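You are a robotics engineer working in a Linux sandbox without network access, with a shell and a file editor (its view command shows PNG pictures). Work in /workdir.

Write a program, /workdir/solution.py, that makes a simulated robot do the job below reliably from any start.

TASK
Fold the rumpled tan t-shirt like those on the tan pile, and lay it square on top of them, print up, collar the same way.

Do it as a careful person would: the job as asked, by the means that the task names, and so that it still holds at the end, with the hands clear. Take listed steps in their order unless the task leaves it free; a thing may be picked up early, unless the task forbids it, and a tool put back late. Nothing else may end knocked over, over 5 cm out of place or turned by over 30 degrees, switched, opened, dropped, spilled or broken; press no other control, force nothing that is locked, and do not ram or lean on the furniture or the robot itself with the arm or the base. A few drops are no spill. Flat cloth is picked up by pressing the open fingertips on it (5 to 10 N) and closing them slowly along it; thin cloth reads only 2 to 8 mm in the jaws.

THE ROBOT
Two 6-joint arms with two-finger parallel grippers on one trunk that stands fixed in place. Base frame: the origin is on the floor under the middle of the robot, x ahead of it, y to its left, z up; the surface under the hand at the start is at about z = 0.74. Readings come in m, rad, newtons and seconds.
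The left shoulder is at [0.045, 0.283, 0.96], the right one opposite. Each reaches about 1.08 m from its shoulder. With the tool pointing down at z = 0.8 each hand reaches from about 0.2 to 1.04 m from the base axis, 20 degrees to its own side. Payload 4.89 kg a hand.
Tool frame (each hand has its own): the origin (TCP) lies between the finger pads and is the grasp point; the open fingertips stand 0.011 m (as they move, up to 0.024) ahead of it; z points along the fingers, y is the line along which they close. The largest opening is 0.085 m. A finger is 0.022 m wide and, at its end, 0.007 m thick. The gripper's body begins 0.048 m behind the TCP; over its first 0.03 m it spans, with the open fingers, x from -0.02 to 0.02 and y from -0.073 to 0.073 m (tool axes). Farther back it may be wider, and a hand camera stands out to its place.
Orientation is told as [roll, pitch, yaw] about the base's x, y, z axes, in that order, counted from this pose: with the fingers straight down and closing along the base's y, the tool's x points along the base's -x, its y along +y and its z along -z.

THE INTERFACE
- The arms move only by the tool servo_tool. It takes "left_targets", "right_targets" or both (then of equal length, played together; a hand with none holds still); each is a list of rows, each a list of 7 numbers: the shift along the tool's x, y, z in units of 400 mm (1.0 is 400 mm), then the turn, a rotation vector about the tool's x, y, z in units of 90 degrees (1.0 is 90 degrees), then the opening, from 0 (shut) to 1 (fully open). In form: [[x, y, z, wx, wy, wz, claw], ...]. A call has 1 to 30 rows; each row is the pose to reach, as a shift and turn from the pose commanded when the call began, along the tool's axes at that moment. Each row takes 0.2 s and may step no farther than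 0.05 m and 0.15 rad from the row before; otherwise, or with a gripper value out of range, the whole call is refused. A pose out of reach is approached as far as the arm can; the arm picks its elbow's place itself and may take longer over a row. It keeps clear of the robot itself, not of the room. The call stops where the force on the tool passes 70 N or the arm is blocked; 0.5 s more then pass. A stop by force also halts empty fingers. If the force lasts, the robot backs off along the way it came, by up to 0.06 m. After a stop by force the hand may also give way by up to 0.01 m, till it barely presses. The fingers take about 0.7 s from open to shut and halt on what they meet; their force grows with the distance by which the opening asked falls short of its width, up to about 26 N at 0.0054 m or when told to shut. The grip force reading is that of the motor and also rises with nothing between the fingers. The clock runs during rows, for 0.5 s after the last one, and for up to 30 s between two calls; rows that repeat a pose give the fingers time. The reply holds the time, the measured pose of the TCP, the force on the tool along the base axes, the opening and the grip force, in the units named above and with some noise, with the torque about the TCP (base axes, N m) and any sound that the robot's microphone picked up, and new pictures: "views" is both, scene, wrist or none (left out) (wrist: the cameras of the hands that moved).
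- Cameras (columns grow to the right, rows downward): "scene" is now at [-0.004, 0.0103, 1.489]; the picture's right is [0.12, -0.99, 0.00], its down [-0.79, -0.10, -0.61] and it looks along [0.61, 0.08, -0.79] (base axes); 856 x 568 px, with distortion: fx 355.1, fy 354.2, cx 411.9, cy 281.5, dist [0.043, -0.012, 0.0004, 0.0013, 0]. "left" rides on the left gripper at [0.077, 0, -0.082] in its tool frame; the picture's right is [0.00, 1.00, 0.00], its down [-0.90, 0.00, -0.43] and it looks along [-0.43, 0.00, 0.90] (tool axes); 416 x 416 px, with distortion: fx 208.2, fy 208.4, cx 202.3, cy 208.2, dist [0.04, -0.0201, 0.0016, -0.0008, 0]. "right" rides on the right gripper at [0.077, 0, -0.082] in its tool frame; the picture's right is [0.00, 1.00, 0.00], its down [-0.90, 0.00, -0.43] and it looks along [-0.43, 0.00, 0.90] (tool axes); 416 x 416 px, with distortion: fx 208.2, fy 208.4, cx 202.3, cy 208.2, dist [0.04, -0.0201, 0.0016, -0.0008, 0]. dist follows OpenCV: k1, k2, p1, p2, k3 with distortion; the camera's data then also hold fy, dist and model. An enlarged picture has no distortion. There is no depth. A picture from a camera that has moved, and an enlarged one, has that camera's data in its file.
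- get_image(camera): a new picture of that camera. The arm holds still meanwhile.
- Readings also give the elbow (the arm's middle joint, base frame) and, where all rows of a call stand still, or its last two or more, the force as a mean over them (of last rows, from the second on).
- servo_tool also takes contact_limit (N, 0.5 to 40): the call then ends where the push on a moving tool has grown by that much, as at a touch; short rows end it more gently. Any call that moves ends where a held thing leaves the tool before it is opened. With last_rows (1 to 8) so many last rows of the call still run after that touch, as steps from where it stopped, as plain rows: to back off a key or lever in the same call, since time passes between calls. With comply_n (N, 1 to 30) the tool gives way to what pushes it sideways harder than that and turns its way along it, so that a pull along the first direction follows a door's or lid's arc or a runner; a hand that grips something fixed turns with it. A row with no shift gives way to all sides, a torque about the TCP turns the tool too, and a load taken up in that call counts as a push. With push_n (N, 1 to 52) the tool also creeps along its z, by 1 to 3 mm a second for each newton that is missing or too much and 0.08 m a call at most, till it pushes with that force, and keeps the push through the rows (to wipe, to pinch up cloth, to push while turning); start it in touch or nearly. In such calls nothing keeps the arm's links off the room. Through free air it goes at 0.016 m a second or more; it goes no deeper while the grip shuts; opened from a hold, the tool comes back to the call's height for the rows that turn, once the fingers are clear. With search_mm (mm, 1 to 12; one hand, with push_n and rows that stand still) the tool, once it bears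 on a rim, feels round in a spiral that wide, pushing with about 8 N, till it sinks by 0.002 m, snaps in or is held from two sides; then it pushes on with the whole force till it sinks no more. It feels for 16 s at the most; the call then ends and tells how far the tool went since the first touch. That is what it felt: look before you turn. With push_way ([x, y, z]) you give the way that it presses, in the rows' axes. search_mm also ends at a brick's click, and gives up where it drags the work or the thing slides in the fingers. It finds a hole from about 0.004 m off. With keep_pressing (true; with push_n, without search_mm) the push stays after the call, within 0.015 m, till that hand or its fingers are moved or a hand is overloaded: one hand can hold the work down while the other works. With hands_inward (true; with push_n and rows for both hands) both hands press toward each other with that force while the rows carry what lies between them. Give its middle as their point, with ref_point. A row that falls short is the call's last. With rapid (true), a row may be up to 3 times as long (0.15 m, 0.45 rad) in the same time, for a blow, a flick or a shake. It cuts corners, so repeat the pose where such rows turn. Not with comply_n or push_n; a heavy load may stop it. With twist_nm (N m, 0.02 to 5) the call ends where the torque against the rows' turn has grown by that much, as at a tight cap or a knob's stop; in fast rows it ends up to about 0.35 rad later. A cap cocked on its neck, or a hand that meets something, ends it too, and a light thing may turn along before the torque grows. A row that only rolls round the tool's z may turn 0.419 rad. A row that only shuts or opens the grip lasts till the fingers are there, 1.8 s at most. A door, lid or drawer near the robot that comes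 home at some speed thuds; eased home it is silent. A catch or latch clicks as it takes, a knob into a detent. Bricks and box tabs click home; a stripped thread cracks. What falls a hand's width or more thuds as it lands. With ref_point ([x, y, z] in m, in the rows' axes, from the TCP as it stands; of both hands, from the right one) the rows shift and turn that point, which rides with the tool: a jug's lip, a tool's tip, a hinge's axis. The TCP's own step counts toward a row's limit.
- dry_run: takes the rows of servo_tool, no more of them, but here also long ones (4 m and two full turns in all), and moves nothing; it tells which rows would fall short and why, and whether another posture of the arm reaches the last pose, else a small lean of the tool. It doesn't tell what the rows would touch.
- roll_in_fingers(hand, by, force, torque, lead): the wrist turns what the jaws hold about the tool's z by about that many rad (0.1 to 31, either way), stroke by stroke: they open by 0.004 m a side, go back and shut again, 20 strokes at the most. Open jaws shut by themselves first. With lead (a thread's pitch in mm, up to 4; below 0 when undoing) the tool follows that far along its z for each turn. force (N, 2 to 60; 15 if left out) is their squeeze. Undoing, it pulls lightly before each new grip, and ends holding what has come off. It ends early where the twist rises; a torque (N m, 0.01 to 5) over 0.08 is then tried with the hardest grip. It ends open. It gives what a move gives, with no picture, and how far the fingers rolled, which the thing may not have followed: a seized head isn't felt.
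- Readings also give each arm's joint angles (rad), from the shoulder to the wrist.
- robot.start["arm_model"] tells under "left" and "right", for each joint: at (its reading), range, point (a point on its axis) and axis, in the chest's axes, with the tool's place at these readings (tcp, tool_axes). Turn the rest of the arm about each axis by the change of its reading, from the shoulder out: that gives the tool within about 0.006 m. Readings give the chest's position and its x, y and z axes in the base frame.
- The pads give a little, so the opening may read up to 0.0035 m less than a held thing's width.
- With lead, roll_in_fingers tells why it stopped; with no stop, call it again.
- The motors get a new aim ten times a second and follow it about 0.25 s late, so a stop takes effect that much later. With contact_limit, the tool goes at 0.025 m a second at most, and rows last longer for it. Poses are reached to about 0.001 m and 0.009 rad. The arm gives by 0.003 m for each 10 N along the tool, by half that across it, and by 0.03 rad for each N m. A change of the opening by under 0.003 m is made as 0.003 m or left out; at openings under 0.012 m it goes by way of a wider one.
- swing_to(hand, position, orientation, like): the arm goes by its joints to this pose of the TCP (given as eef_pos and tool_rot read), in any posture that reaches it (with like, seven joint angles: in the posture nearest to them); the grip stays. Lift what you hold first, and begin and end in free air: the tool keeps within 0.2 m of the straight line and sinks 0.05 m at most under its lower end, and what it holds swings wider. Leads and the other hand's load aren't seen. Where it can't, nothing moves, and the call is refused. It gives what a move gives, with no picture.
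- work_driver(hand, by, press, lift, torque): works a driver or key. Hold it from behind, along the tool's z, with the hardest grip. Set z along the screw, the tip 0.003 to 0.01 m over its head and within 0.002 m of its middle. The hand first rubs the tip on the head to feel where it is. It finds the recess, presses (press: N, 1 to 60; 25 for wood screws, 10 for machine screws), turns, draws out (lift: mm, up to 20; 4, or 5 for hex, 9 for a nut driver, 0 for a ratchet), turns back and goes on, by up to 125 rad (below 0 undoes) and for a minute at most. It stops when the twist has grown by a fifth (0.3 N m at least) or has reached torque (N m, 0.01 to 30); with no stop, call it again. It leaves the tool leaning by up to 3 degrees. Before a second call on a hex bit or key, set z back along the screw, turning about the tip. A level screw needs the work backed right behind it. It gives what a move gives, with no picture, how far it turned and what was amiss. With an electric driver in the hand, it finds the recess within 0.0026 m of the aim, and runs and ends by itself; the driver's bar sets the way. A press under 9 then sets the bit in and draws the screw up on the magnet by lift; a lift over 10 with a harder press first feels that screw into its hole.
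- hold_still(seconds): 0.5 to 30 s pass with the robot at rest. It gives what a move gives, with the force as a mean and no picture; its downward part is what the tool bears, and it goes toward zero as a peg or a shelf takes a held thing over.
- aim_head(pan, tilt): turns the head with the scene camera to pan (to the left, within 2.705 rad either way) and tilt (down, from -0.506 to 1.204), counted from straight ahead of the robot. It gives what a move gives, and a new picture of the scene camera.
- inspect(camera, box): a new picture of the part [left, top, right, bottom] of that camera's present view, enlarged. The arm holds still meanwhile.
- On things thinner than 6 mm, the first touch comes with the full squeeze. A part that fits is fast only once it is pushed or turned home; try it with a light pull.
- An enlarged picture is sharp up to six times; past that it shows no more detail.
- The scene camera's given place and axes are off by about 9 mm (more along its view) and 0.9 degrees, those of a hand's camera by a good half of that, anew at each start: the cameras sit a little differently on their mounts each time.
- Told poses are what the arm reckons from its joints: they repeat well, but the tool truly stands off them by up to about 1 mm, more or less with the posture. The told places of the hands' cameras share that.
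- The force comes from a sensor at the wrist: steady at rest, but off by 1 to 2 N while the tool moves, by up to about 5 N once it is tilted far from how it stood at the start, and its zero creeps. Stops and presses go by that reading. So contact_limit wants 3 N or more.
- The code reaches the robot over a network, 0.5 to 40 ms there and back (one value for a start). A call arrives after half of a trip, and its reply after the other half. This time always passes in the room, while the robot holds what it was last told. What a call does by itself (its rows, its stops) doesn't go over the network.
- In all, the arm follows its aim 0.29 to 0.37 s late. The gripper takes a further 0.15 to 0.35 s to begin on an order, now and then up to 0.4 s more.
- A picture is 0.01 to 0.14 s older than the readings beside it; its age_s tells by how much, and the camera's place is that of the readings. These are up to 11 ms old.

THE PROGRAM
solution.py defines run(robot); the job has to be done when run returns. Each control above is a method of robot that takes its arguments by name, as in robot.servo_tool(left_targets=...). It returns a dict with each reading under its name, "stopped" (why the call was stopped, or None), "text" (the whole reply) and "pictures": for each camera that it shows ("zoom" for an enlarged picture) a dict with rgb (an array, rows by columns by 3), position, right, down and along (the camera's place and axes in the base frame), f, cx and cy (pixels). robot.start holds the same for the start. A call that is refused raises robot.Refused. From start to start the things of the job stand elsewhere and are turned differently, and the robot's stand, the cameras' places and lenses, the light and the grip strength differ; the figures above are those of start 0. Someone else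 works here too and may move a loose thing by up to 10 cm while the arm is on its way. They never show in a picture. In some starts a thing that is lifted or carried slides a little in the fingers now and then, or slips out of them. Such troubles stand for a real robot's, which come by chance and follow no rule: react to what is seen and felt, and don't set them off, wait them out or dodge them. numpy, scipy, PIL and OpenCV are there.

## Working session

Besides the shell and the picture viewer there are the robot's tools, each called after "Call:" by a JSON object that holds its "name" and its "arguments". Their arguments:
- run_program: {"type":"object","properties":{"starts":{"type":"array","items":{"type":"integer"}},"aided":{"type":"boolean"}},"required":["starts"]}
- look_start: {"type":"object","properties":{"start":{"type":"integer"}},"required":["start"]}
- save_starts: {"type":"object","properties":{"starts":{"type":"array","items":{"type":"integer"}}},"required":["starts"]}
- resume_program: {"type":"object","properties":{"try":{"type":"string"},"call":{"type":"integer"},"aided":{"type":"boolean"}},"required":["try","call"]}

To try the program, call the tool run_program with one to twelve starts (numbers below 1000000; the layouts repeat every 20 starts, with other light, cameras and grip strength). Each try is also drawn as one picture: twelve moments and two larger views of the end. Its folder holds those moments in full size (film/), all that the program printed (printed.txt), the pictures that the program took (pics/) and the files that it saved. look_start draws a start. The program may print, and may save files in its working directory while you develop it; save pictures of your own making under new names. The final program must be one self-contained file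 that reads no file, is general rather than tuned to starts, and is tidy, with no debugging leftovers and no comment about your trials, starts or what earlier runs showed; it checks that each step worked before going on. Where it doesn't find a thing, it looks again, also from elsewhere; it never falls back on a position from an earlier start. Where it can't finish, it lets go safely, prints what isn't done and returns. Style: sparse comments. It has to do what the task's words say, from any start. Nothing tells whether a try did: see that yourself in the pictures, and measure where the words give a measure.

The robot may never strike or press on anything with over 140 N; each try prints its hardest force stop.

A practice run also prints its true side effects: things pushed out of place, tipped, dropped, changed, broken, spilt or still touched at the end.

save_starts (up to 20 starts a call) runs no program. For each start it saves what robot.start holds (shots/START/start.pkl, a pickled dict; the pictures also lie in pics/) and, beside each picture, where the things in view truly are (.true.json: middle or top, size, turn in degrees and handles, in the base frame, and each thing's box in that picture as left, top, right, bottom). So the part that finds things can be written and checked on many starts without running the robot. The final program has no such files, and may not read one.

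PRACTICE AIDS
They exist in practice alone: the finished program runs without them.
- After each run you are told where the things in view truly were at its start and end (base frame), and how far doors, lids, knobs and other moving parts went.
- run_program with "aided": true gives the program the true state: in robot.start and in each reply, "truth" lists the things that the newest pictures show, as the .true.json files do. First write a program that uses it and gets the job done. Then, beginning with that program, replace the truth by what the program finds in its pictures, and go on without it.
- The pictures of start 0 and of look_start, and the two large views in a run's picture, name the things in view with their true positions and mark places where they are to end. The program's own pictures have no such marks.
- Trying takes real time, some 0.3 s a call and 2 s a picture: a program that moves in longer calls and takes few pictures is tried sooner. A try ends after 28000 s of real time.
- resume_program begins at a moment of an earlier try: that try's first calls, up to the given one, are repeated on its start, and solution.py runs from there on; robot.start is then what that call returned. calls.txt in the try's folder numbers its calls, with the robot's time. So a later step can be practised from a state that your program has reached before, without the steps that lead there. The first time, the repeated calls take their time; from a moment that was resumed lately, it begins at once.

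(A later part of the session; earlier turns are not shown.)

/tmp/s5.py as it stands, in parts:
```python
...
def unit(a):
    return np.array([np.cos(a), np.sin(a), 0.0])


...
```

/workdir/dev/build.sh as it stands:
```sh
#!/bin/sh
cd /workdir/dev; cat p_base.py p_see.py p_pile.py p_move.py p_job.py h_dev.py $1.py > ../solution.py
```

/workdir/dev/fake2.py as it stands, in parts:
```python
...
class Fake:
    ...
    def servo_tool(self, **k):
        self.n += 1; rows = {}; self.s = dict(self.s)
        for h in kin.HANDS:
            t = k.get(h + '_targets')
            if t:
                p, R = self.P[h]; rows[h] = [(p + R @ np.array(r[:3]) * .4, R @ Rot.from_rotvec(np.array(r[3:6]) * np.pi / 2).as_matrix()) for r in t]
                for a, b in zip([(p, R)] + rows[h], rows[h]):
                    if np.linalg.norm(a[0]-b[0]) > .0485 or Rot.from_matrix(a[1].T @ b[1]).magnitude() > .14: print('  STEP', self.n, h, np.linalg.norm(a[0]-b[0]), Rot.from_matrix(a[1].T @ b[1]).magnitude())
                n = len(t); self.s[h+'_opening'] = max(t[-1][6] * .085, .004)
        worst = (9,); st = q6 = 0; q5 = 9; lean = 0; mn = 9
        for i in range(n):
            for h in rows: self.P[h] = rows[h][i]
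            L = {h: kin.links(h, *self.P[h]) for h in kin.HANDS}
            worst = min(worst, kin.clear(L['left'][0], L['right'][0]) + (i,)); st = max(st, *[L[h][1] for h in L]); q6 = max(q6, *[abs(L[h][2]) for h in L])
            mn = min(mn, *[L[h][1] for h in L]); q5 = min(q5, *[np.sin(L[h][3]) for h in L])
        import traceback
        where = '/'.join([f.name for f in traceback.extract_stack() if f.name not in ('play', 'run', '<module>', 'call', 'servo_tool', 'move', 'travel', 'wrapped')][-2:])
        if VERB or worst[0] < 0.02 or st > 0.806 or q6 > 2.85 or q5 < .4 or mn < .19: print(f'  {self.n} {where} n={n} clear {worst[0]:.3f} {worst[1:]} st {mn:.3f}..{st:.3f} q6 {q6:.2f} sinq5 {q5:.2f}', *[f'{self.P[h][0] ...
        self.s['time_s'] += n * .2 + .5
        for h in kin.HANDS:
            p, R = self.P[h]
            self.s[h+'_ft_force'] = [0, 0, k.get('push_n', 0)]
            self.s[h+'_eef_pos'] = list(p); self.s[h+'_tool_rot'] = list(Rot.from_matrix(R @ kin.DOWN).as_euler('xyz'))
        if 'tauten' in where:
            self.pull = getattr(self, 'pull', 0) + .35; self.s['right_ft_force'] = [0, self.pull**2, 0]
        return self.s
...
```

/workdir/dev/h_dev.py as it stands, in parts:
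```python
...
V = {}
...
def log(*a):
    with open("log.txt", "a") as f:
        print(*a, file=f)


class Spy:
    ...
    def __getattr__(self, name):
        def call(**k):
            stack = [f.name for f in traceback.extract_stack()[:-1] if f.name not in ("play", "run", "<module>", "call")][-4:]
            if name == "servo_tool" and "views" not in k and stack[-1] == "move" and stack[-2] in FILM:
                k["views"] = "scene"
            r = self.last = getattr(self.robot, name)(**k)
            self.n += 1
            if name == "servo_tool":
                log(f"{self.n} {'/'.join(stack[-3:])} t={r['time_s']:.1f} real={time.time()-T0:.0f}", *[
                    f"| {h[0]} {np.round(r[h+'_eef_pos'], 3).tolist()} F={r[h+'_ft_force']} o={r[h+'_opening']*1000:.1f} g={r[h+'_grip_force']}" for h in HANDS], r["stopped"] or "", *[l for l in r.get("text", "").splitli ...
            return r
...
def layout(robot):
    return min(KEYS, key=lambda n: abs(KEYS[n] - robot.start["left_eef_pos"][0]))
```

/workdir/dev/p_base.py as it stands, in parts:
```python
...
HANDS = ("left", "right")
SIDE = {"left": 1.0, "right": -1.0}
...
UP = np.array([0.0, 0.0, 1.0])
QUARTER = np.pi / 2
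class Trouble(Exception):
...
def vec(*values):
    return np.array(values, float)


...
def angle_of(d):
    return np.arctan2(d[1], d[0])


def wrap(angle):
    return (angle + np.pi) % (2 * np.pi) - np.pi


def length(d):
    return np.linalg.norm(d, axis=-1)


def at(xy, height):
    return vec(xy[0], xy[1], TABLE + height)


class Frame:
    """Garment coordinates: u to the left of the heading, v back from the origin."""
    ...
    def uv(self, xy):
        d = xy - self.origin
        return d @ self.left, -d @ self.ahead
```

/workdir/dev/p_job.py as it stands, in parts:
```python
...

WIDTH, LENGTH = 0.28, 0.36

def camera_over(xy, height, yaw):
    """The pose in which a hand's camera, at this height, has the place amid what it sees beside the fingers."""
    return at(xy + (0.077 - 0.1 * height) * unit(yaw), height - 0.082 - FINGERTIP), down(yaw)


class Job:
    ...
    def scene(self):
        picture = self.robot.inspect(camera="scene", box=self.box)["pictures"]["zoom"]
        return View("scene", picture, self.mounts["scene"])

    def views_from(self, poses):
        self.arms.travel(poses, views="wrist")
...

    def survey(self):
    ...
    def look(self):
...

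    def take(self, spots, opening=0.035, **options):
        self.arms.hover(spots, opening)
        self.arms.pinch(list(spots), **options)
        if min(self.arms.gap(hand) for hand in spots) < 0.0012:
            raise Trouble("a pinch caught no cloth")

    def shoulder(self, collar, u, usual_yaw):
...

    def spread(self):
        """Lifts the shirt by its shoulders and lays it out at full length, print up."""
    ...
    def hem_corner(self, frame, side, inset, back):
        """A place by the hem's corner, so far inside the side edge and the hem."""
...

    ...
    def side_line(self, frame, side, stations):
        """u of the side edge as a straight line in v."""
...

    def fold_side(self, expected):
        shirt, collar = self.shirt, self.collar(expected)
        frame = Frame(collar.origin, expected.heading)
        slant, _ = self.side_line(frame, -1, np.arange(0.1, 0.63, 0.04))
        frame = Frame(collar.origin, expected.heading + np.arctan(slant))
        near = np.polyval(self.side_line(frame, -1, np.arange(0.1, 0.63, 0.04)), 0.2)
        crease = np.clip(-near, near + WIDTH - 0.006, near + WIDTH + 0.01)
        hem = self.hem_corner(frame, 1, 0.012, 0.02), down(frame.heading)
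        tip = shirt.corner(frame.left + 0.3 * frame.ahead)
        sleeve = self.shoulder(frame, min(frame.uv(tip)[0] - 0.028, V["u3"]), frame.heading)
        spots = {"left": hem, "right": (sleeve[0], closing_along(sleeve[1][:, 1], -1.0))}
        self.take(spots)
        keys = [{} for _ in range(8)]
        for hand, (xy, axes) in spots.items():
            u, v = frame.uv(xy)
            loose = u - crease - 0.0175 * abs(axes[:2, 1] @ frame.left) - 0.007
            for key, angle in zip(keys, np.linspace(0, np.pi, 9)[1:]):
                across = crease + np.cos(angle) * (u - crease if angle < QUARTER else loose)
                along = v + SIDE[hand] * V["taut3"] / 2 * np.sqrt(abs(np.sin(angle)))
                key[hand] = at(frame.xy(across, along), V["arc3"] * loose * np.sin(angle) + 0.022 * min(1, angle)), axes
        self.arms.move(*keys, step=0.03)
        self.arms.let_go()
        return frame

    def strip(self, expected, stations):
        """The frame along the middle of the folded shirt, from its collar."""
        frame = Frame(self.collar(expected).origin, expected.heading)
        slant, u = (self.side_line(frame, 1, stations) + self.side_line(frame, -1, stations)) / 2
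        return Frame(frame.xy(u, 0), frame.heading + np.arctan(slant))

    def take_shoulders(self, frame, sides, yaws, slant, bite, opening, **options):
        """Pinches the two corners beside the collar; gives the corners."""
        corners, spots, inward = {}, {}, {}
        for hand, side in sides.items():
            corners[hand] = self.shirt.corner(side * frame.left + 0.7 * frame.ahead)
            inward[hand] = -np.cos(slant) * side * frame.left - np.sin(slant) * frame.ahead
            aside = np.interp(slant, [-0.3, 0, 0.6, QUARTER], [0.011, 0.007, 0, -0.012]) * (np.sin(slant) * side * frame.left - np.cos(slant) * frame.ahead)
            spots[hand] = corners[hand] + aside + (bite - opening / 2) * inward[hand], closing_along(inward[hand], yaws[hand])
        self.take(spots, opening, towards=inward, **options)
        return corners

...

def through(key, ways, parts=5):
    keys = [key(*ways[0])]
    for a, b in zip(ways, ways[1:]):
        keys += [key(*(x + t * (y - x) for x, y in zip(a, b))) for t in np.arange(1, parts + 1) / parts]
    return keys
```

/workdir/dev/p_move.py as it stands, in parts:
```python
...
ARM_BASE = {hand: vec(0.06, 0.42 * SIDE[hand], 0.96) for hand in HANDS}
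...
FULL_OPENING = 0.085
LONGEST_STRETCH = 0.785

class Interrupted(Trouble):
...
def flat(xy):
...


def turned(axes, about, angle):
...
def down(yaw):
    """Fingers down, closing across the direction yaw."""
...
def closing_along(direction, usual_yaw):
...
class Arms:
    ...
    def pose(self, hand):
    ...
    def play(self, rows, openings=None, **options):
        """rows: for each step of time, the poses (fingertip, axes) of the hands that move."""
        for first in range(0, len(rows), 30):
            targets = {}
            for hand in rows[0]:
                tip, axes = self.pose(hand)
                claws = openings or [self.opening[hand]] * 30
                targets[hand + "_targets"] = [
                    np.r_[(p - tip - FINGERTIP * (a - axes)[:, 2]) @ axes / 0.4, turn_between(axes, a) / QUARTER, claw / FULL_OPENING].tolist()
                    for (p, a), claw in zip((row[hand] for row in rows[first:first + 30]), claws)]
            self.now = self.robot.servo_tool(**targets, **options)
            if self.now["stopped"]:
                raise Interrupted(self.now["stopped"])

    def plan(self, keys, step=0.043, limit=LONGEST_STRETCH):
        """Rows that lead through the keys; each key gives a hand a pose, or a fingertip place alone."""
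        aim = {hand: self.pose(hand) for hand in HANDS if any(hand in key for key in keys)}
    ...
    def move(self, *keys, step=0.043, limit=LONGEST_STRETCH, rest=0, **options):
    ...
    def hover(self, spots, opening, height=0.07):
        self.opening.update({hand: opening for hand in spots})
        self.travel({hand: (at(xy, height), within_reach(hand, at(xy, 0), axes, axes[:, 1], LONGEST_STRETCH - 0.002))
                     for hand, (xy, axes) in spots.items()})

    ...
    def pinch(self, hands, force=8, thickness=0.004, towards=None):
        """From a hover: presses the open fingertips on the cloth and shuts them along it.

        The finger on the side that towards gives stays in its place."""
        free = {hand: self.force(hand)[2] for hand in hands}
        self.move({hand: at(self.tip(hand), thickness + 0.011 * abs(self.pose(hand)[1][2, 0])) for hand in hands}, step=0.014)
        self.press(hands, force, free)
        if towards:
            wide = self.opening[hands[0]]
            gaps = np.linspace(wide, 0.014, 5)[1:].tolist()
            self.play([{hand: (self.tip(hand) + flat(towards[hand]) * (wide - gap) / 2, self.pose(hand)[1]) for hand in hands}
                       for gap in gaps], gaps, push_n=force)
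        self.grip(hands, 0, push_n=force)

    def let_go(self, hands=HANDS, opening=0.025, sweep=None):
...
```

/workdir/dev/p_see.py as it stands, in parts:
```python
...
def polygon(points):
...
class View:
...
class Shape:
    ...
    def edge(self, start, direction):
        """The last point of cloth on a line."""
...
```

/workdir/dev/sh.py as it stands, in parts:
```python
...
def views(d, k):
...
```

```bash
cd /workdir; cp dev/p_job.py dev/old_job7.py; python - <<'E'
import re
s=open('dev/p_job.py').read()
a=s.index('    def fold_side(self, expected):'); b=s.index('def through(')
new='''    def fold_side(self, expected):
        shirt, collar = self.shirt, self.collar(expected)
        frame = Frame(collar.origin, expected.heading)
        slant, _ = self.side_line(frame, -1, np.arange(0.1, 0.63, 0.04))
        frame = Frame(collar.origin, expected.heading + np.arctan(slant))
        near = np.polyval(self.side_line(frame, -1, np.arange(0.1, 0.63, 0.04)), 0.2)
        crease = np.clip(-near, near + WIDTH - 0.01, near + WIDTH + 0.004)
        hem = self.hem_corner(frame, 1, 0.012, 0.02), down(frame.heading)
        tip = shirt.corner(frame.left + 0.3 * frame.ahead)
        twist = 0
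        if V["u3"] == "tip":
            sleeve = shirt.edge(tip - 0.008 * frame.ahead, frame.left) - 0.014 * frame.left, down(frame.heading)
        elif V["u3"] == "cuff":
            sleeve = shirt.edge(tip - 0.05 * frame.ahead, frame.left) - 0.014 * frame.left, down(frame.heading)
        else:
            sleeve = self.shoulder(frame, min(frame.uv(tip)[0] - 0.028, V["u3"]), -1.0)
            twist = -2 * wrap(angle_of(sleeve[1][:, 1]) - QUARTER - frame.heading) * V["twist3"]
        spots = {"left": hem, "right": sleeve}
        self.take(spots)
        keys = [{} for _ in range(8)]
        for hand, (xy, axes) in spots.items():
            u, v = frame.uv(xy)
            loose = u - crease - 0.0175 * abs(axes[:2, 1] @ frame.left) - 0.007
            for key, angle in zip(keys, np.linspace(0, np.pi, 9)[1:]):
                across = crease + np.cos(angle) * (u - crease if angle < QUARTER else loose)
                along = v + SIDE[hand] * V["taut3"] / 2 * np.sqrt(abs(np.sin(angle)))
                key[hand] = (at(frame.xy(across, along), V["arc3"] * loose * np.sin(angle) + 0.022 * min(1, angle)),
                             turned(axes, UP, twist * angle / np.pi * (hand == "right")))
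        self.arms.move(*keys, step=0.03)
        self.arms.let_go()
        return frame

    def strip(self, expected, stations):
        """The frame along the middle of the folded shirt, from its collar."""
        frame = Frame(self.collar(expected).origin, expected.heading)
        slant, u = (self.side_line(frame, 1, stations) + self.side_line(frame, -1, stations)) / 2
        return Frame(frame.xy(u, 0), frame.heading + np.arctan(slant))

    def lay_down(self, outward, sweep):
        self.arms.let_go(opening=0.02, sweep={hand: flat(sweep * outward[hand]) for hand in HANDS})

    def fold_in_half(self, expected):
        """Takes the shoulders over to the corners of the hem, which brings the print on top."""
        arms, shirt = self.arms, self.shirt
        frame = self.strip(expected, np.arange(0.1, 0.63, 0.04))
        slant, bite = V["slant4"], V["bite4"]
        spots, inward, hems = {}, {}, {}
        for hand, side in SIDE.items():
            inward[hand] = -np.cos(slant) * side * frame.left - np.sin(slant) * frame.ahead
            corner = shirt.corner(side * frame.left + 0.7 * frame.ahead) - 0.005 * frame.ahead
            spots[hand] = corner + (bite - 0.007) / 2 * inward[hand], closing_along(inward[hand], 0.5 * side)
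            hems[hand] = shirt.edge(self.hem_corner(frame, side, 0.015, 0.025), -frame.ahead) + 0.015 * side * frame.left
        self.take(spots, bite + 0.007, towards=inward, thickness=0.006)
        begin = {hand: frame.uv(arms.tip(hand)[:2]) for hand in HANDS}
        half = (begin["left"][0] - begin["right"][0] + V["taut4"]) / 2
        middle, hem = frame.uv((hems["left"] + hems["right"]) / 2)
        keys = []
        for angle in np.linspace(0, np.pi, 11)[1:]:
            t, key = (1 - np.cos(angle)) / 2, {}
            for hand, (u, v) in begin.items():
                yaw = frame.heading + QUARTER + SIDE[hand] * (QUARTER - slant) * (1 - 2 * angle / np.pi)
                axes = turned(down(yaw), flat(frame.ahead), -0.25 * (hand == "left") * t)
                key[hand] = at(frame.xy(SIDE[hand] * half + t * middle + (1 - t) * (begin["left"][0] + begin["right"][0]) / 2, v + t * (hem + V["hem"] + 0.004 - 2 * v)),
                               V["arc4"] * np.sin(angle) + 0.022 * min(1, angle)), axes
            keys.append(key)
        arms.move(*keys, step=0.035)
        self.lay_down({hand: np.cos(slant) * SIDE[hand] * frame.left - np.sin(slant) * frame.ahead for hand in HANDS}, V["sweep4"])
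        self.hems = {"left": hems["right"], "right": hems["left"]}
        return Frame(frame.xy(middle, hem + V["hem"]), wrap(frame.heading + np.pi))

    def take_all_layers(self, frame, slant, tilt, bite, force):
        """Scoops up the hem's corners with the shoulders on them; tells whether both have left the table."""
        arms, opening = self.arms, 0.058
        v = max(frame.uv(corner)[1] for corner in self.hems.values()) + V["overlap"]
        spots, inward = {}, {}
        for hand, side in SIDE.items():
            inward[hand] = -np.cos(slant) * side * frame.left - np.sin(slant) * frame.ahead
            inner = frame.xy(frame.uv(self.hems[hand])[0], v - 0.02 * np.sin(slant)) + bite * inward[hand]
            axes = turned(closing_along(inward[hand], frame.heading + np.pi), np.cross(flat(inward[hand]), UP), tilt)
            spots[hand] = inner - opening / 2 * np.cos(tilt) * inward[hand], axes
        self.take(spots, opening, towards=inward, force=force, thickness=0.003 + opening / 2 * np.sin(tilt))
        held = {hand: arms.pose(hand) for hand in HANDS}
        back = 0.1 * UP - 0.06 * flat(frame.ahead)
        arms.move({hand: held[hand][0] + 0.025 * UP for hand in HANDS}, {hand: held[hand][0] + back for hand in HANDS}, step=0.025, limit=0.8, views="wrist")
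        self.views = [View(hand, arms.now["pictures"][hand], self.mounts[hand]) for hand in HANDS]
        bare = []
        for view in self.views:
            u, v = frame.uv(self.hems[view.camera])
            tone, seen = self.table.tone(view, 0.004)
            place = seen & polygon(frame.xy(u - SIDE[view.camera] * vec(0.01, 0.01, 0.05, 0.05), v + vec(0.008, 0.035, 0.035, 0.008)))
            bare.append((round(float((tone[place] < 0.5).mean()), 2), int(place.sum())))
        self.note("lifted", bare)
        if min(share for share, _ in bare) < 0.5:
            arms.move({hand: held[hand][0] + 0.03 * UP for hand in HANDS}, {hand: held[hand][0] + 0.006 * UP for hand in HANDS}, step=0.025, limit=0.8)
            self.lay_down({hand: -inward[hand] for hand in HANDS}, 0.03)
            return None
        return {hand: frame.uv(tip[:2]) for hand, (tip, _) in held.items()}

    def stack(self, expected):
        """Takes all layers at the corners beside the collar and lays the shirt on the pile."""
        arms, pile = self.arms, self.pile
        frame = Frame((self.shirt.collar(expected) or expected).origin, expected.heading)
        slant, tilt = V["slant5"], V["scoop"]
        held = self.take_all_layers(frame, slant, tilt, V["bite5"], V["f5"])
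        if not held:
            self.look()
            held = self.take_all_layers(frame, slant, tilt + 0.1, V["bite5"] + 0.008, V["f5"] + 4)
        if not held:
            raise Trouble("the hem stays behind")
        half = (held["left"][0] - held["right"][0] + V["taut5"]) / 2
        u, v = np.mean(list(held.values()), 0)
        size = frame.uv(self.shirt.edge(frame.origin, -frame.ahead))[1]
        hang = size - v
        log("HELD", held, "size", size)

        def key(xy, height, heading, out_left, ahead_left, out_right):
            travel, poses = Frame(xy, heading), {}
            for hand, out in (("left", out_left), ("right", out_right)):
                axes = turned(down(heading + np.pi - SIDE[hand] * slant), flat(travel.ahead), -SIDE[hand] * out)
                poses[hand] = at(travel.xy(SIDE[hand] * half, 0), height), turned(axes, flat(travel.left), ahead_left * (hand == "left"))
            return poses

        top, heading = Frame(pile.frame.xy(0, (LENGTH - size) / 2), pile.frame.heading), frame.heading
        out = top.xy(half, v) - ARM_BASE["left"][:2]
        short = out * max(0, 1 - 1.088 / length(out))
        top = Frame(top.origin - short * min(1, 0.012 / max(length(short), 1e-6)), top.heading)
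        end = top.xy(0, v) - short * max(0, 1 - 0.012 / max(length(short), 1e-6))
        ways = [(frame.xy(u, v + 0.08), 0.13, heading, tilt, 0, tilt),
                (frame.xy(u, 0.22), 0.22, heading - 0.1, tilt, 0, tilt),
                (frame.xy(u, 0.35), hang + 0.04, heading - 0.35, tilt, 0, 0.1),
                (top.xy(0.32, size - 0.1), hang + pile.height + 0.06, top.heading + 0.5, 0.4, 0.3, 0),
                (top.xy(0, size + 0.005), hang + pile.height + 0.04, top.heading, 0.6, 0.6, 0)]
        arms.move(*through(key, ways), limit=0.8)
        ways = [(top.xy(0, size + 0.005), hang + pile.height, top.heading, 0.6, 0.6, 0),
                (end - 0.05 * top.ahead, pile.height + 0.06, top.heading, 0.5, 0, V["tilt5"]),
                (end, pile.height + 0.02, top.heading, 0.5, 0, V["tilt5"])]
        arms.move(*through(key, ways), step=0.03, limit=0.802)
        self.lay_down({"left": top.left, "right": np.sin(slant) * top.ahead - np.cos(slant) * top.left}, V["sweep5"])

    def pat(self):
        arms, frame = self.arms, self.pile.frame
        arms.opening["right"] = 0.06
        spots = [frame.xy(u, LENGTH - V["pat"]) for u in (0, 0.092, -0.092)]
        arms.travel({"right": (at(spots[0], 0.14), down(frame.heading + np.pi))})
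        arms.move(*[{"right": at(xy, height)} for xy in spots for height in (0.11, self.pile.height + 0.008, 0.11)], step=0.03)

    def look_at_pile(self):
        middle = self.pile.frame.xy(0, LENGTH / 2)
        self.views = self.views_from({"left": camera_over((0.55, 0.2), 0.5, -QUARTER), "right": camera_over(middle, 0.45, QUARTER)})[1:]
        for xy, yaw in (((0.0, 0.32), -QUARTER), ((0.3, 0.0), np.pi - 0.3)):
            tip, axes = camera_over(middle + xy, 0.24, yaw)
            self.views += self.views_from({"right": (tip, turned(axes, flat(unit(yaw + QUARTER)), -0.6))})
        self.views.insert(0, self.scene())


'''
s=s[:a]+new+s[b:]
s=s.replace("WIDTH, LENGTH = 0.28, 0.36","WIDTH, LENGTH = 0.276, 0.36")
open('dev/p_job.py','w').write(s)

s=open('dev/p_move.py').read()
s=s.replace('''            if self.now["stopped"]:
                raise Interrupted(self.now["stopped"])
''','''            if self.now["stopped"]:
                raise Interrupted(self.now["stopped"])
            if max(length(self.tip(hand) - tip) for hand, (tip, _) in rows[first:first + 30][-1].items()) > 0.04:
                raise Interrupted("an arm fell short of its aim")
''')
s=s.replace('''axes[:, 1], LONGEST_STRETCH - 0.002))
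                     for hand, (xy, axes) in spots.items()})''','''axes[:, 1], LONGEST_STRETCH - 0.002))
                     for hand, (xy, axes) in spots.items()})''')
s=s.replace("LONGEST_STRETCH = 0.785","LONGEST_STRETCH = 0.797")
s=s.replace('''            self.play([{hand: (self.tip(hand) + flat(towards[hand]) * (wide - gap) / 2, self.pose(hand)[1]) for hand in hands}
                       for gap in gaps], gaps, push_n=force)''','''            ways = {hand: flat(towards[hand]) - abs(self.pose(hand)[1][2, 1]) * UP for hand in hands}
            self.play([{hand: (self.tip(hand) + ways[hand] * (wide - gap) / 2, self.pose(hand)[1]) for hand in hands}
                       for gap in gaps], gaps, push_n=force)''')
s=s.replace("gaps = np.linspace(wide, 0.014, 5)[1:].tolist()","gaps = np.linspace(wide, 0.014, 2 + int(wide / 0.009))[1:].tolist()")
open('dev/p_move.py','w').write(s)

s=open('dev/h_dev.py').read()
s=s.replace('''def take(self''','''def note(self, name, *a):
    self.notes = getattr(self, "notes", 0) + 1
    pickle.dump({"views": [(v.camera, dict(v.picture)) for v in self.views], "mounts": self.mounts, "truth": self.robot.last.get("truth")}, open(f"look_{name}{self.notes}.pkl", "wb"))
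    log("NOTE", name, *a, [t["own_corners"][:2] for t in self.robot.last.get("truth", []) if t["name"] == "tan t-shirt"])


Job.note = note


def take(self''',1)
s=s.replace('''                k["views"] = "scene"
''','''                k["views"] = "scene"
            if name == "servo_tool" and stack[-2:] == ["hover", "travel"]:
                k["views"] = "both"
''')
open('dev/h_dev.py','w').write(s)
E
cat > dev/r8.py <<'E'


ORDER = [0, 1, 2, 3, 4, 8, 13, 15, 5, 12, 19, 10]
OPTIONS = dict(
    u1=(0.19,), pull=(1.5,), u2=(0.153,), rise2=(0, 0.04), drag2=(0.03,), sweep2=(0.025, 0.025, 0),
    u3=(0.275, 0.31, "tip", "cuff"), twist3=(1,), taut3=(0.012, 0.012, 0.012, 0.012, 0.022, 0.022, 0.022, 0.022), arc3=(0.4,),
    slant4=(0.2,), bite4=(0.026,), taut4=(0.004,), hem=(0.05, 0.05, 0.05, 0.04, 0.04), arc4=(0.14,), sweep4=(0.03, 0.02),
    slant5=(0, 0, 0, 0.3, 0.3, -0.3, -0.3, 0, 0, 0, 0, 0), scoop=(0.2, 0.35, 0.1, 0.15, 0.25, 0.15, 0.3, 0.5, 0.3, 0.1, 0.2, 0.2),
    bite5=(0.035, 0.035, 0.04, 0.035, 0.035, 0.035, 0.035, 0.035, 0.03, 0.04, 0.03, 0.035), overlap=(0.013,), f5=(10,), taut5=(0.004,), tilt5=(0.3, 0.5), sweep5=(0.03,), pat=(0.025, 0.04))


def run(robot):
    n = ORDER.index(layout(robot))
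    V.update({k: v[n % len(v)] for k, v in OPTIONS.items()})
    log(V)
    job = Job(Spy(robot))
    try:
        job.survey()
        p = job.pile
        log("PILE", p.height, p.size, p.frame.origin, p.frame.heading, "TABLE", job.table.near, job.table.far, job.table.left)
        job.look()
        frame = job.spread()
        for step in (job.turn_over, job.fold_side, job.fold_in_half, job.stack):
            job.look()
            frame = step(frame)
        job.looks = 5
        job.look(how=Job.look_at_pile)
        job.pat()
        job.look(how=Job.look_at_pile)
    except (Trouble, robot.Refused) as e:
        print("trouble", e)
        log("TROUBLE", e)
E
sed -i 's/tone=lambda v, h: (state\[.shape.\].mask \* 1., /tone=lambda v, h: (state["shape"].mask * 0., /' dev/fake2.py
sed -i 's/worst\[0\] < 0.02/worst[0] < 0.05/' dev/fake2.py
dev/build.sh r8; python dev/fake2.py 0 1 2 3 4 8 13 15 5 12 19 10 2>&1 | cut -c1-230
```

```text
start 0 [0 0]
  27 turn_over n=18 clear 0.383 (1, 1, 13) st 0.171..0.783 q6 1.68 sinq5 1.00 [0.32 0.31 0.8 ] 0 [ 0.37 -0.32  0.78] 0
  30 turn_over/let_go n=8 clear 0.369 (1, 1, 7) st 0.187..0.301 q6 1.63 sinq5 1.00 [0.43 0.31 0.87] 0 [ 0.35 -0.32  0.87] 0
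  47 lay_down/let_go n=8 clear 0.024 (0, 4, 7) st 0.558..0.711 q6 1.43 sinq5 1.00 [0.68 0.33 0.87] 14 [0.36 0.33 0.87] 0
  48 look/views_from n=16 clear 0.048 (0, 3, 0) st 0.601..0.693 q6 1.46 sinq5 1.00 [0.67 0.22 1.16] 0 [ 0.67 -0.2   1.16] 0
  49 take/hover n=28 clear 0.153 (6, 6, 26) st 0.184..0.794 q6 2.24 sinq5 0.93 [0.37 0.3  0.83] 11 [0.65 0.29 0.83] 21
  50 take/pinch n=5 clear 0.157 (6, 6, 4) st 0.163..0.793 q6 2.24 sinq5 0.93 [0.37 0.3  0.77] 11 [0.65 0.29 0.77] 21
  51 press/stay n=3 clear 0.157 (6, 6, 0) st 0.163..0.790 q6 2.24 sinq5 0.93 [0.37 0.3  0.77] 11 [0.65 0.29 0.77] 21
  52 take/pinch n=7 clear 0.114 (6, 6, 6) st 0.166..0.787 q6 2.26 sinq5 0.93 [0.4  0.3  0.77] 11 [0.63 0.29 0.77] 21
  53 grip/stay n=1 clear 0.114 (6, 6, 0) st 0.185..0.774 q6 2.26 sinq5 0.94 [0.4  0.3  0.77] 11 [0.63 0.29 0.77] 21
  54 stack/take_all_layers n=5 clear 0.114 (6, 6, 0) st 0.190..0.775 q6 2.26 sinq5 0.93 [0.4  0.24 0.87] 11 [0.63 0.23 0.87] 21
  62 look_at_pile/views_from n=27 clear 0.325 (6, 5, 0) st 0.437..0.796 q6 3.09 sinq5 0.87 [0.52 0.3  1.02] 0 [ 0.78 -0.55  0.89] 34
  63 pat n=10 clear 0.355 (1, 1, 9) st 0.279..0.743 q6 3.04 sinq5 1.00 [0.52 0.3  1.02] 0 [ 0.36 -0.57  0.9 ] 0
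  68 look_at_pile/views_from n=27 clear 0.325 (6, 5, 0) st 0.437..0.796 q6 3.09 sinq5 0.87 [0.52 0.3  1.02] 0 [ 0.78 -0.55  0.89] 34
  time 186 calls 68
start 1 [0 0]
  27 turn_over n=18 clear 0.383 (1, 1, 12) st 0.171..0.783 q6 1.68 sinq5 1.00 [0.32 0.31 0.8 ] 0 [ 0.37 -0.32  0.78] 0
  30 turn_over/let_go n=8 clear 0.369 (1, 1, 7) st 0.187..0.301 q6 1.63 sinq5 1.00 [0.43 0.31 0.87] 0 [ 0.35 -0.32  0.87] 0
  47 lay_down/let_go n=7 clear 0.036 (0, 4, 6) st 0.559..0.713 q6 1.43 sinq5 1.00 [0.67 0.32 0.87] 14 [0.37 0.32 0.88] 0
  49 take/hover n=27 clear 0.180 (6, 6, 25) st 0.142..0.796 q6 2.23 sinq5 0.85 [0.37 0.3  0.83] 20 [0.65 0.29 0.83] 32
  50 take/pinch n=5 clear 0.186 (6, 6, 4) st 0.127..0.795 q6 2.23 sinq5 0.85 [0.37 0.3  0.77] 20 [0.65 0.29 0.78] 32
  51 press/stay n=3 clear 0.186 (6, 6, 0) st 0.127..0.792 q6 2.23 sinq5 0.85 [0.37 0.3  0.77] 20 [0.65 0.29 0.78] 32
  52 take/pinch n=7 clear 0.143 (6, 6, 6) st 0.130..0.790 q6 2.25 sinq5 0.85 [0.39 0.3  0.77] 20 [0.63 0.29 0.77] 32
  53 grip/stay n=1 clear 0.143 (6, 6, 0) st 0.149..0.776 q6 2.25 sinq5 0.85 [0.39 0.3  0.77] 20 [0.63 0.29 0.77] 32
  54 stack/take_all_layers n=5 clear 0.143 (6, 6, 4) st 0.151..0.777 q6 2.25 sinq5 0.85 [0.39 0.24 0.87] 20 [0.63 0.23 0.87] 32
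  62 look_at_pile/views_from n=27 clear 0.325 (6, 5, 0) st 0.437..0.796 q6 3.09 sinq5 0.87 [0.52 0.3  1.02] 0 [ 0.78 -0.55  0.89] 34
  63 pat n=10 clear 0.367 (1, 1, 9) st 0.290..0.744 q6 3.04 sinq5 1.00 [0.52 0.3  1.02] 0 [ 0.38 -0.57  0.9 ] 0
  68 look_at_pile/views_from n=27 clear 0.325 (6, 5, 0) st 0.437..0.796 q6 3.09 sinq5 0.87 [0.52 0.3  1.02] 0 [ 0.78 -0.55  0.89] 34
  time 187 calls 68
start 2 [0 0]
  27 turn_over n=18 clear 0.383 (1, 1, 13) st 0.171..0.783 q6 1.68 sinq5 1.00 [0.32 0.31 0.8 ] 0 [ 0.37 -0.32  0.78] 0
  47 lay_down/let_go n=8 clear 0.024 (0, 4, 7) st 0.558..0.711 q6 1.43 sinq5 1.00 [0.68 0.33 0.87] 14 [0.36 0.33 0.88] 0
  48 look/views_from n=16 clear 0.048 (0, 3, 0) st 0.601..0.693 q6 1.46 sinq5 1.00 [0.67 0.22 1.16] 0 [ 0.67 -0.2   1.16] 0
  62 look_at_pile/views_from n=27 clear 0.325 (6, 5, 0) st 0.437..0.796 q6 3.09 sinq5 0.87 [0.52 0.3  1.02] 0 [ 0.78 -0.55  0.89] 34
  63 pat n=10 clear 0.355 (1, 1, 9) st 0.279..0.743 q6 3.04 sinq5 1.00 [0.52 0.3  1.02] 0 [ 0.36 -0.57  0.9 ] 0
  68 look_at_pile/views_from n=27 clear 0.325 (6, 5, 0) st 0.437..0.796 q6 3.09 sinq5 0.87 [0.52 0.3  1.02] 0 [ 0.78 -0.55  0.89] 34
  time 186 calls 68
start 3 [0 0]
  27 turn_over n=18 clear 0.383 (1, 1, 12) st 0.171..0.783 q6 1.68 sinq5 1.00 [0.32 0.31 0.8 ] 0 [ 0.37 -0.32  0.78] 0
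  30 turn_over/let_go n=8 clear 0.369 (1, 1, 7) st 0.187..0.301 q6 1.63 sinq5 1.00 [0.42 0.31 0.87] 0 [ 0.35 -0.32  0.87] 0
  47 lay_down/let_go n=7 clear 0.040 (0, 4, 6) st 0.560..0.704 q6 1.41 sinq5 1.00 [0.67 0.31 0.87] 14 [0.37 0.31 0.88] 0
  50 take/pinch n=5 clear 0.165 (6, 6, 4) st 0.172..0.792 q6 1.97 sinq5 0.88 [0.37 0.3  0.77] 9 [0.65 0.29 0.77] 28
  51 press/stay n=3 clear 0.165 (6, 6, 0) st 0.172..0.789 q6 1.97 sinq5 0.88 [0.37 0.3  0.77] 9 [0.65 0.29 0.77] 28
  52 take/pinch n=7 clear 0.124 (6, 6, 6) st 0.175..0.786 q6 1.97 sinq5 0.88 [0.4  0.3  0.77] 9 [0.63 0.29 0.77] 28
  62 look_at_pile/views_from n=23 clear 0.260 (5, 5, 0) st 0.437..0.796 q6 3.09 sinq5 0.89 [0.52 0.3  1.02] 0 [ 0.78 -0.55  0.89] 34
  63 pat n=10 clear 0.367 (1, 1, 9) st 0.290..0.744 q6 3.04 sinq5 1.00 [0.52 0.3  1.02] 0 [ 0.38 -0.57  0.9 ] 0
  68 look_at_pile/views_from n=27 clear 0.325 (6, 5, 0) st 0.437..0.796 q6 3.09 sinq5 0.87 [0.52 0.3  1.02] 0 [ 0.78 -0.55  0.89] 34
  time 185 calls 68
start 4 [0 0]
  27 turn_over n=18 clear 0.383 (1, 1, 13) st 0.171..0.783 q6 1.68 sinq5 1.00 [0.32 0.31 0.8 ] 0 [ 0.37 -0.32  0.78] 0
  30 turn_over/let_go n=8 clear 0.369 (1, 1, 7) st 0.187..0.301 q6 1.63 sinq5 1.00 [0.42 0.31 0.87] 0 [ 0.35 -0.32  0.87] 0
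  47 lay_down/let_go n=8 clear 0.029 (0, 3, 7) st 0.560..0.702 q6 1.41 sinq5 1.00 [0.68 0.32 0.87] 14 [0.36 0.32 0.88] 0
  48 look/views_from n=16 clear 0.050 (0, 5, 0) st 0.602..0.693 q6 1.46 sinq5 1.00 [0.67 0.22 1.16] 0 [ 0.67 -0.2   1.16] 0
  49 take/hover n=23 clear 0.143 (6, 7, 15) st 0.164..0.797 q6 2.01 sinq5 0.79 [0.37 0.31 0.83] 14 [0.65 0.29 0.83] 38
  50 take/pinch n=5 clear 0.188 (6, 6, 4) st 0.143..0.796 q6 2.01 sinq5 0.79 [0.37 0.31 0.77] 14 [0.65 0.29 0.77] 38
  51 press/stay n=3 clear 0.188 (6, 6, 0) st 0.143..0.794 q6 2.01 sinq5 0.79 [0.37 0.31 0.77] 14 [0.65 0.29 0.77] 38
  52 take/pinch n=7 clear 0.147 (6, 6, 6) st 0.146..0.791 q6 2.00 sinq5 0.79 [0.39 0.3  0.77] 14 [0.63 0.29 0.77] 38
  53 grip/stay n=1 clear 0.147 (6, 6, 0) st 0.167..0.774 q6 1.97 sinq5 0.79 [0.39 0.3  0.77] 14 [0.63 0.29 0.77] 38
  54 stack/take_all_layers n=5 clear 0.147 (6, 6, 3) st 0.171..0.774 q6 1.97 sinq5 0.79 [0.39 0.24 0.87] 14 [0.63 0.23 0.87] 38
  62 look_at_pile/views_from n=27 clear 0.325 (6, 5, 0) st 0.437..0.796 q6 3.09 sinq5 0.87 [0.52 0.3  1.02] 0 [ 0.78 -0.55  0.89] 34
  63 pat n=10 clear 0.355 (1, 1, 9) st 0.279..0.743 q6 3.04 sinq5 1.00 [0.52 0.3  1.02] 0 [ 0.36 -0.57  0.9 ] 0
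  68 look_at_pile/views_from n=27 clear 0.325 (6, 5, 0) st 0.437..0.796 q6 3.09 sinq5 0.87 [0.52 0.3  1.02] 0 [ 0.78 -0.55  0.89] 34
  time 186 calls 68
start 8 [0 0]
  27 turn_over n=18 clear 0.383 (1, 1, 12) st 0.171..0.783 q6 1.68 sinq5 1.00 [0.32 0.31 0.8 ] 0 [ 0.37 -0.32  0.78] 0
  47 lay_down/let_go n=7 clear 0.036 (0, 4, 6) st 0.559..0.713 q6 1.43 sinq5 1.00 [0.67 0.32 0.87] 14 [0.37 0.32 0.88] 0
  50 take/pinch n=5 clear 0.146 (6, 6, 3) st 0.185..0.793 q6 2.56 sinq5 0.98 [0.37 0.29 0.77] 9 [0.65 0.29 0.77] 13
  51 press/stay n=3 clear 0.146 (6, 6, 0) st 0.185..0.789 q6 2.56 sinq5 0.98 [0.37 0.29 0.77] 9 [0.65 0.29 0.77] 13
  52 take/pinch n=7 clear 0.104 (6, 6, 6) st 0.188..0.787 q6 2.59 sinq5 0.98 [0.4  0.3  0.77] 9 [0.63 0.3  0.77] 13
  62 look_at_pile/views_from n=27 clear 0.325 (6, 5, 0) st 0.437..0.796 q6 3.09 sinq5 0.87 [0.52 0.3  1.02] 0 [ 0.78 -0.55  0.89] 34
  63 pat n=10 clear 0.367 (1, 1, 9) st 0.290..0.744 q6 3.04 sinq5 1.00 [0.52 0.3  1.02] 0 [ 0.38 -0.57  0.9 ] 0
  68 look_at_pile/views_from n=23 clear 0.260 (5, 5, 0) st 0.437..0.796 q6 3.09 sinq5 0.89 [0.52 0.3  1.02] 0 [ 0.78 -0.55  0.89] 34
  time 185 calls 68
start 13 [0 0]
  27 turn_over n=18 clear 0.383 (1, 1, 13) st 0.171..0.783 q6 1.68 sinq5 1.00 [0.32 0.31 0.8 ] 0 [ 0.37 -0.32  0.78] 0
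  30 turn_over/let_go n=8 clear 0.369 (1, 1, 7) st 0.187..0.301 q6 1.63 sinq5 1.00 [0.42 0.31 0.87] 0 [ 0.35 -0.32  0.87] 0
  47 lay_down/let_go n=8 clear 0.024 (0, 4, 7) st 0.558..0.711 q6 1.43 sinq5 1.00 [0.68 0.33 0.87] 14 [0.36 0.33 0.87] 0
  48 look/views_from n=16 clear 0.048 (0, 3, 0) st 0.601..0.693 q6 1.46 sinq5 1.00 [0.67 0.22 1.16] 0 [ 0.67 -0.2   1.16] 0
  49 take/hover n=27 clear 0.163 (6, 6, 25) st 0.173..0.796 q6 2.54 sinq5 0.93 [0.37 0.29 0.83] 17 [0.65 0.29 0.83] 22
  50 take/pinch n=5 clear 0.173 (6, 6, 4) st 0.156..0.795 q6 2.54 sinq5 0.93 [0.37 0.29 0.77] 17 [0.65 0.29 0.78] 22
  51 press/stay n=3 clear 0.173 (6, 6, 0) st 0.156..0.791 q6 2.54 sinq5 0.93 [0.37 0.29 0.77] 17 [0.65 0.29 0.78] 22
  52 take/pinch n=7 clear 0.131 (6, 6, 6) st 0.158..0.790 q6 2.56 sinq5 0.93 [0.39 0.3  0.77] 17 [0.63 0.3  0.77] 22
  53 grip/stay n=1 clear 0.131 (6, 6, 0) st 0.173..0.781 q6 2.56 sinq5 0.93 [0.39 0.3  0.77] 17 [0.63 0.3  0.77] 22
  54 stack/take_all_layers n=5 clear 0.131 (6, 6, 0) st 0.176..0.782 q6 2.56 sinq5 0.93 [0.39 0.24 0.87] 17 [0.63 0.24 0.87] 22
  62 look_at_pile/views_from n=23 clear 0.260 (5, 5, 0) st 0.437..0.796 q6 3.09 sinq5 0.89 [0.52 0.3  1.02] 0 [ 0.78 -0.55  0.89] 34
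  63 pat n=10 clear 0.355 (1, 1, 9) st 0.279..0.743 q6 3.04 sinq5 1.00 [0.52 0.3  1.02] 0 [ 0.36 -0.57  0.9 ] 0
  68 look_at_pile/views_from n=23 clear 0.260 (5, 5, 0) st 0.437..0.796 q6 3.09 sinq5 0.89 [0.52 0.3  1.02] 0 [ 0.78 -0.55  0.89] 34
  time 186 calls 68
start 15 [0 0]
  27 turn_over n=18 clear 0.383 (1, 1, 12) st 0.171..0.783 q6 1.68 sinq5 1.00 [0.32 0.31 0.8 ] 0 [ 0.37 -0.32  0.78] 0
  30 turn_over/let_go n=8 clear 0.369 (1, 1, 7) st 0.187..0.301 q6 1.63 sinq5 1.00 [0.42 0.31 0.87] 0 [ 0.35 -0.32  0.87] 0
  47 lay_down/let_go n=7 clear 0.036 (0, 4, 6) st 0.559..0.713 q6 1.43 sinq5 1.00 [0.67 0.32 0.87] 14 [0.37 0.32 0.88] 0
  49 take/hover n=27 clear 0.205 (6, 6, 25) st 0.103..0.794 q6 2.23 sinq5 0.75 [0.37 0.3  0.83] 29 [0.65 0.29 0.83] 42
  50 take/pinch n=4 clear 0.212 (6, 6, 3) st 0.097..0.793 q6 2.23 sinq5 0.75 [0.37 0.3  0.78] 29 [0.65 0.29 0.78] 42
  51 press/stay n=3 clear 0.212 (6, 6, 0) st 0.099..0.792 q6 2.23 sinq5 0.75 [0.37 0.3  0.78] 29 [0.65 0.29 0.78] 42
  52 take/pinch n=7 clear 0.169 (6, 6, 6) st 0.102..0.789 q6 2.25 sinq5 0.75 [0.39 0.3  0.77] 29 [0.63 0.29 0.77] 42
  53 grip/stay n=1 clear 0.169 (6, 6, 0) st 0.124..0.775 q6 2.25 sinq5 0.75 [0.39 0.3  0.77] 29 [0.63 0.29 0.77] 42
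  54 stack/take_all_layers n=5 clear 0.169 (6, 6, 2) st 0.120..0.775 q6 2.25 sinq5 0.75 [0.39 0.24 0.87] 29 [0.63 0.23 0.87] 42
  55 stack n=28 clear 0.116 (6, 6, 18) st 0.180..0.797 q6 2.48 sinq5 0.70 [ 0.34 -0.45  1.13] 47 [ 0.33 -0.68  1.14] 0
  62 look_at_pile/views_from n=27 clear 0.325 (6, 5, 0) st 0.437..0.796 q6 3.09 sinq5 0.87 [0.52 0.3  1.02] 0 [ 0.78 -0.55  0.89] 34
  63 pat n=10 clear 0.367 (1, 1, 9) st 0.290..0.744 q6 3.04 sinq5 1.00 [0.52 0.3  1.02] 0 [ 0.38 -0.57  0.9 ] 0
  68 look_at_pile/views_from n=23 clear 0.260 (5, 5, 0) st 0.437..0.796 q6 3.09 sinq5 0.89 [0.52 0.3  1.02] 0 [ 0.78 -0.55  0.89] 34
  time 186 calls 68
start 5 [ 0.05 -0.05]
  47 lay_down/let_go n=8 clear 0.033 (0, 5, 7) st 0.569..0.657 q6 1.34 sinq5 1.00 [0.68 0.27 0.87] 14 [0.36 0.27 0.88] 0
  49 take/hover n=26 clear 0.170 (6, 7, 21) st 0.178..0.794 q6 2.17 sinq5 0.93 [0.37 0.25 0.83] 17 [0.66 0.24 0.83] 22
  50 take/pinch n=5 clear 0.185 (6, 6, 4) st 0.163..0.793 q6 2.17 sinq5 0.93 [0.37 0.25 0.77] 17 [0.66 0.24 0.78] 22
  51 press/stay n=3 clear 0.185 (6, 6, 0) st 0.163..0.789 q6 2.17 sinq5 0.93 [0.37 0.25 0.77] 17 [0.66 0.24 0.78] 22
  52 take/pinch n=7 clear 0.142 (6, 6, 6) st 0.166..0.786 q6 2.19 sinq5 0.93 [0.39 0.25 0.77] 17 [0.64 0.24 0.77] 22
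  53 grip/stay n=1 clear 0.142 (6, 6, 0) st 0.183..0.772 q6 2.19 sinq5 0.93 [0.39 0.25 0.77] 17 [0.64 0.24 0.77] 22
  54 stack/take_all_layers n=5 clear 0.142 (6, 6, 4) st 0.185..0.774 q6 2.19 sinq5 0.93 [0.39 0.19 0.87] 17 [0.64 0.18 0.87] 22
  56 stack n=17 clear 0.150 (6, 0, 0) st 0.504..0.814 q6 2.38 sinq5 0.68 [ 0.67 -0.46  0.81] 61 [ 0.68 -0.72  0.82] 17
  57 grip/stay n=1 clear 0.221 (6, 6, 0) st 0.625..0.814 q6 2.38 sinq5 0.89 [ 0.67 -0.46  0.81] 61 [ 0.68 -0.72  0.82] 17
  62 look_at_pile/views_from n=24 clear 0.298 (5, 5, 0) st 0.451..0.797 q6 3.04 sinq5 0.88 [0.52 0.3  1.02] 0 [ 0.82 -0.6   0.9 ] 22
  63 pat n=30 clear 0.364 (1, 1, 24) st 0.344..0.776 q6 2.93 sinq5 1.00 [0.52 0.3  1.02] 0 [ 0.43 -0.56  0.93] 0
  69 look_at_pile/views_from n=15 clear 0.381 (1, 1, 0) st 0.469..0.797 q6 3.04 sinq5 0.84 [0.52 0.3  1.02] 0 [ 0.82 -0.6   0.9 ] 22
  time 189 calls 69
start 12 [0.1 0.1]
  11 spread n=23 clear 0.030 (1, 6, 21) st 0.546..0.796 q6 2.67 sinq5 0.87 [0.66 0.45 1.41] 29 [0.39 0.29 1.44] 46
  12 spread n=22 clear 0.023 (1, 6, 0) st 0.527..0.796 q6 2.65 sinq5 0.88 [ 0.93 -0.06  0.78] 24 [ 0.68 -0.23  0.78] 11
  27 turn_over n=21 clear 0.364 (1, 1, 20) st 0.188..0.796 q6 2.01 sinq5 0.99 [0.36 0.41 0.8 ] 0 [ 0.41 -0.22  0.78] 0
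  45 fold_in_half n=24 clear 0.030 (2, 5, 21) st 0.305..0.796 q6 1.90 sinq5 1.00 [0.68 0.41 0.78] 14 [0.43 0.41 0.78] 1
  46 grip/stay n=1 clear 0.042 (2, 5, 0) st 0.574..0.796 q6 1.55 sinq5 1.00 [0.68 0.41 0.78] 14 [0.43 0.41 0.78] 1
  47 lay_down/let_go n=7 clear 0.015 (0, 4, 6) st 0.589..0.796 q6 1.55 sinq5 1.00 [0.71 0.41 0.87] 14 [0.41 0.41 0.87] 3
  48 look/views_from n=16 clear 0.035 (0, 4, 0) st 0.625..0.795 q6 1.62 sinq5 1.00 [0.77 0.32 1.16] 0 [ 0.77 -0.1   1.16] 1
  62 look_at_pile/views_from n=15 clear 0.254 (6, 5, 0) st 0.469..0.795 q6 3.12 sinq5 0.86 [0.52 0.3  1.02] 0 [ 0.87 -0.45  0.9 ] 17
  63 pat n=10 clear 0.392 (1, 1, 9) st 0.350..0.749 q6 3.13 sinq5 1.00 [0.52 0.3  1.02] 0 [ 0.48 -0.47  0.9 ] 0
  64 pat n=24 clear 0.387 (1, 1, 12) st 0.308..0.469 q6 2.90 sinq5 1.00 [0.52 0.3  1.02] 0 [ 0.48 -0.56  0.87] 0
  68 look_at_pile/views_from n=24 clear 0.179 (5, 5, 0) st 0.469..0.796 q6 3.12 sinq5 0.89 [0.52 0.3  1.02] 0 [ 0.87 -0.45  0.9 ] 17
  time 185 calls 68
start 19 [0.1 0. ]
  47 lay_down/let_go n=8 clear 0.028 (0, 4, 7) st 0.595..0.725 q6 1.43 sinq5 1.00 [0.71 0.33 0.87] 14 [0.4  0.33 0.87] 0
  48 look/views_from n=17 clear 0.048 (0, 5, 0) st 0.640..0.770 q6 1.48 sinq5 1.00 [0.77 0.22 1.16] 0 [ 0.77 -0.2   1.16] 0
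  56 stack n=17 clear 0.159 (6, 6, 1) st 0.505..0.815 q6 2.46 sinq5 0.68 [ 0.72 -0.42  0.81] 61 [ 0.73 -0.69  0.82] 17
  57 grip/stay n=1 clear 0.221 (6, 6, 0) st 0.651..0.815 q6 2.46 sinq5 0.88 [ 0.72 -0.42  0.81] 61 [ 0.73 -0.69  0.82] 17
  62 look_at_pile/views_from n=24 clear 0.261 (5, 5, 0) st 0.469..0.797 q6 3.08 sinq5 0.88 [0.52 0.3  1.02] 0 [ 0.87 -0.55  0.9 ] 14
  63 pat n=10 clear 0.423 (1, 1, 9) st 0.358..0.750 q6 3.04 sinq5 1.00 [0.52 0.3  1.02] 0 [ 0.46 -0.57  0.9 ] 0
  68 look_at_pile/views_from n=24 clear 0.261 (5, 5, 0) st 0.469..0.797 q6 3.08 sinq5 0.88 [0.52 0.3  1.02] 0 [ 0.87 -0.55  0.9 ] 14
  time 187 calls 68
start 10 [0.   0.05]
  11 spread n=23 clear 0.031 (1, 6, 22) st 0.439..0.796 q6 2.69 sinq5 0.88 [0.56 0.4  1.41] 29 [0.29 0.24 1.44] 35
  12 spread n=22 clear 0.031 (1, 6, 0) st 0.414..0.797 q6 2.67 sinq5 0.88 [ 0.83 -0.11  0.78] 11 [ 0.58 -0.28  0.78] 11
  27 turn_over n=18 clear 0.363 (1, 1, 17) st 0.157..0.785 q6 1.88 sinq5 1.00 [0.32 0.36 0.8 ] 0 [ 0.37 -0.27  0.78] 0
  28 turn_over n=5 clear 0.368 (1, 1, 0) st 0.182..0.254 q6 1.85 sinq5 1.00 [0.42 0.36 0.78] 0 [ 0.37 -0.27  0.78] 0
  45 fold_in_half n=25 clear 0.049 (2, 5, 22) st 0.246..0.789 q6 1.97 sinq5 1.00 [0.64 0.37 0.78] 14 [0.39 0.37 0.78] 0
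  47 lay_down/let_go n=7 clear 0.015 (0, 4, 6) st 0.553..0.758 q6 1.50 sinq5 1.00 [0.67 0.37 0.87] 14 [0.37 0.37 0.88] 0
  48 look/views_from n=16 clear 0.040 (0, 4, 0) st 0.587..0.739 q6 1.54 sinq5 1.00 [0.67 0.27 1.16] 0 [ 0.67 -0.15  1.16] 0
  49 take/hover n=29 clear 0.159 (6, 6, 27) st 0.168..0.795 q6 2.31 sinq5 0.87 [0.37 0.35 0.83] 11 [0.65 0.34 0.83] 31
  50 take/pinch n=5 clear 0.160 (6, 6, 4) st 0.145..0.794 q6 2.31 sinq5 0.87 [0.37 0.35 0.77] 11 [0.65 0.34 0.77] 31
  51 press/stay n=3 clear 0.160 (6, 6, 0) st 0.145..0.793 q6 2.31 sinq5 0.87 [0.37 0.35 0.77] 11 [0.65 0.34 0.77] 31
  52 take/pinch n=7 clear 0.117 (6, 6, 6) st 0.148..0.791 q6 2.33 sinq5 0.87 [0.4  0.35 0.77] 11 [0.63 0.34 0.77] 31
  53 grip/stay n=1 clear 0.117 (6, 6, 0) st 0.168..0.777 q6 2.33 sinq5 0.87 [0.4  0.35 0.77] 11 [0.63 0.34 0.77] 31
  54 stack/take_all_layers n=5 clear 0.117 (6, 6, 0) st 0.173..0.778 q6 2.33 sinq5 0.87 [0.4  0.29 0.87] 11 [0.63 0.28 0.87] 31
  62 look_at_pile/views_from n=23 clear 0.219 (5, 5, 0) st 0.450..0.788 q6 3.14 sinq5 0.89 [0.52 0.3  1.02] 0 [ 0.78 -0.5   0.89] 34
  63 pat n=10 clear 0.341 (1, 1, 9) st 0.275..0.736 q6 3.10 sinq5 1.00 [0.52 0.3  1.02] 0 [ 0.38 -0.52  0.9 ] 0
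  68 look_at_pile/views_from n=23 clear 0.219 (5, 5, 0) st 0.450..0.788 q6 3.14 sinq5 0.89 [0.52 0.3  1.02] 0 [ 0.78 -0.5   0.89] 34
  time 184 calls 68
```

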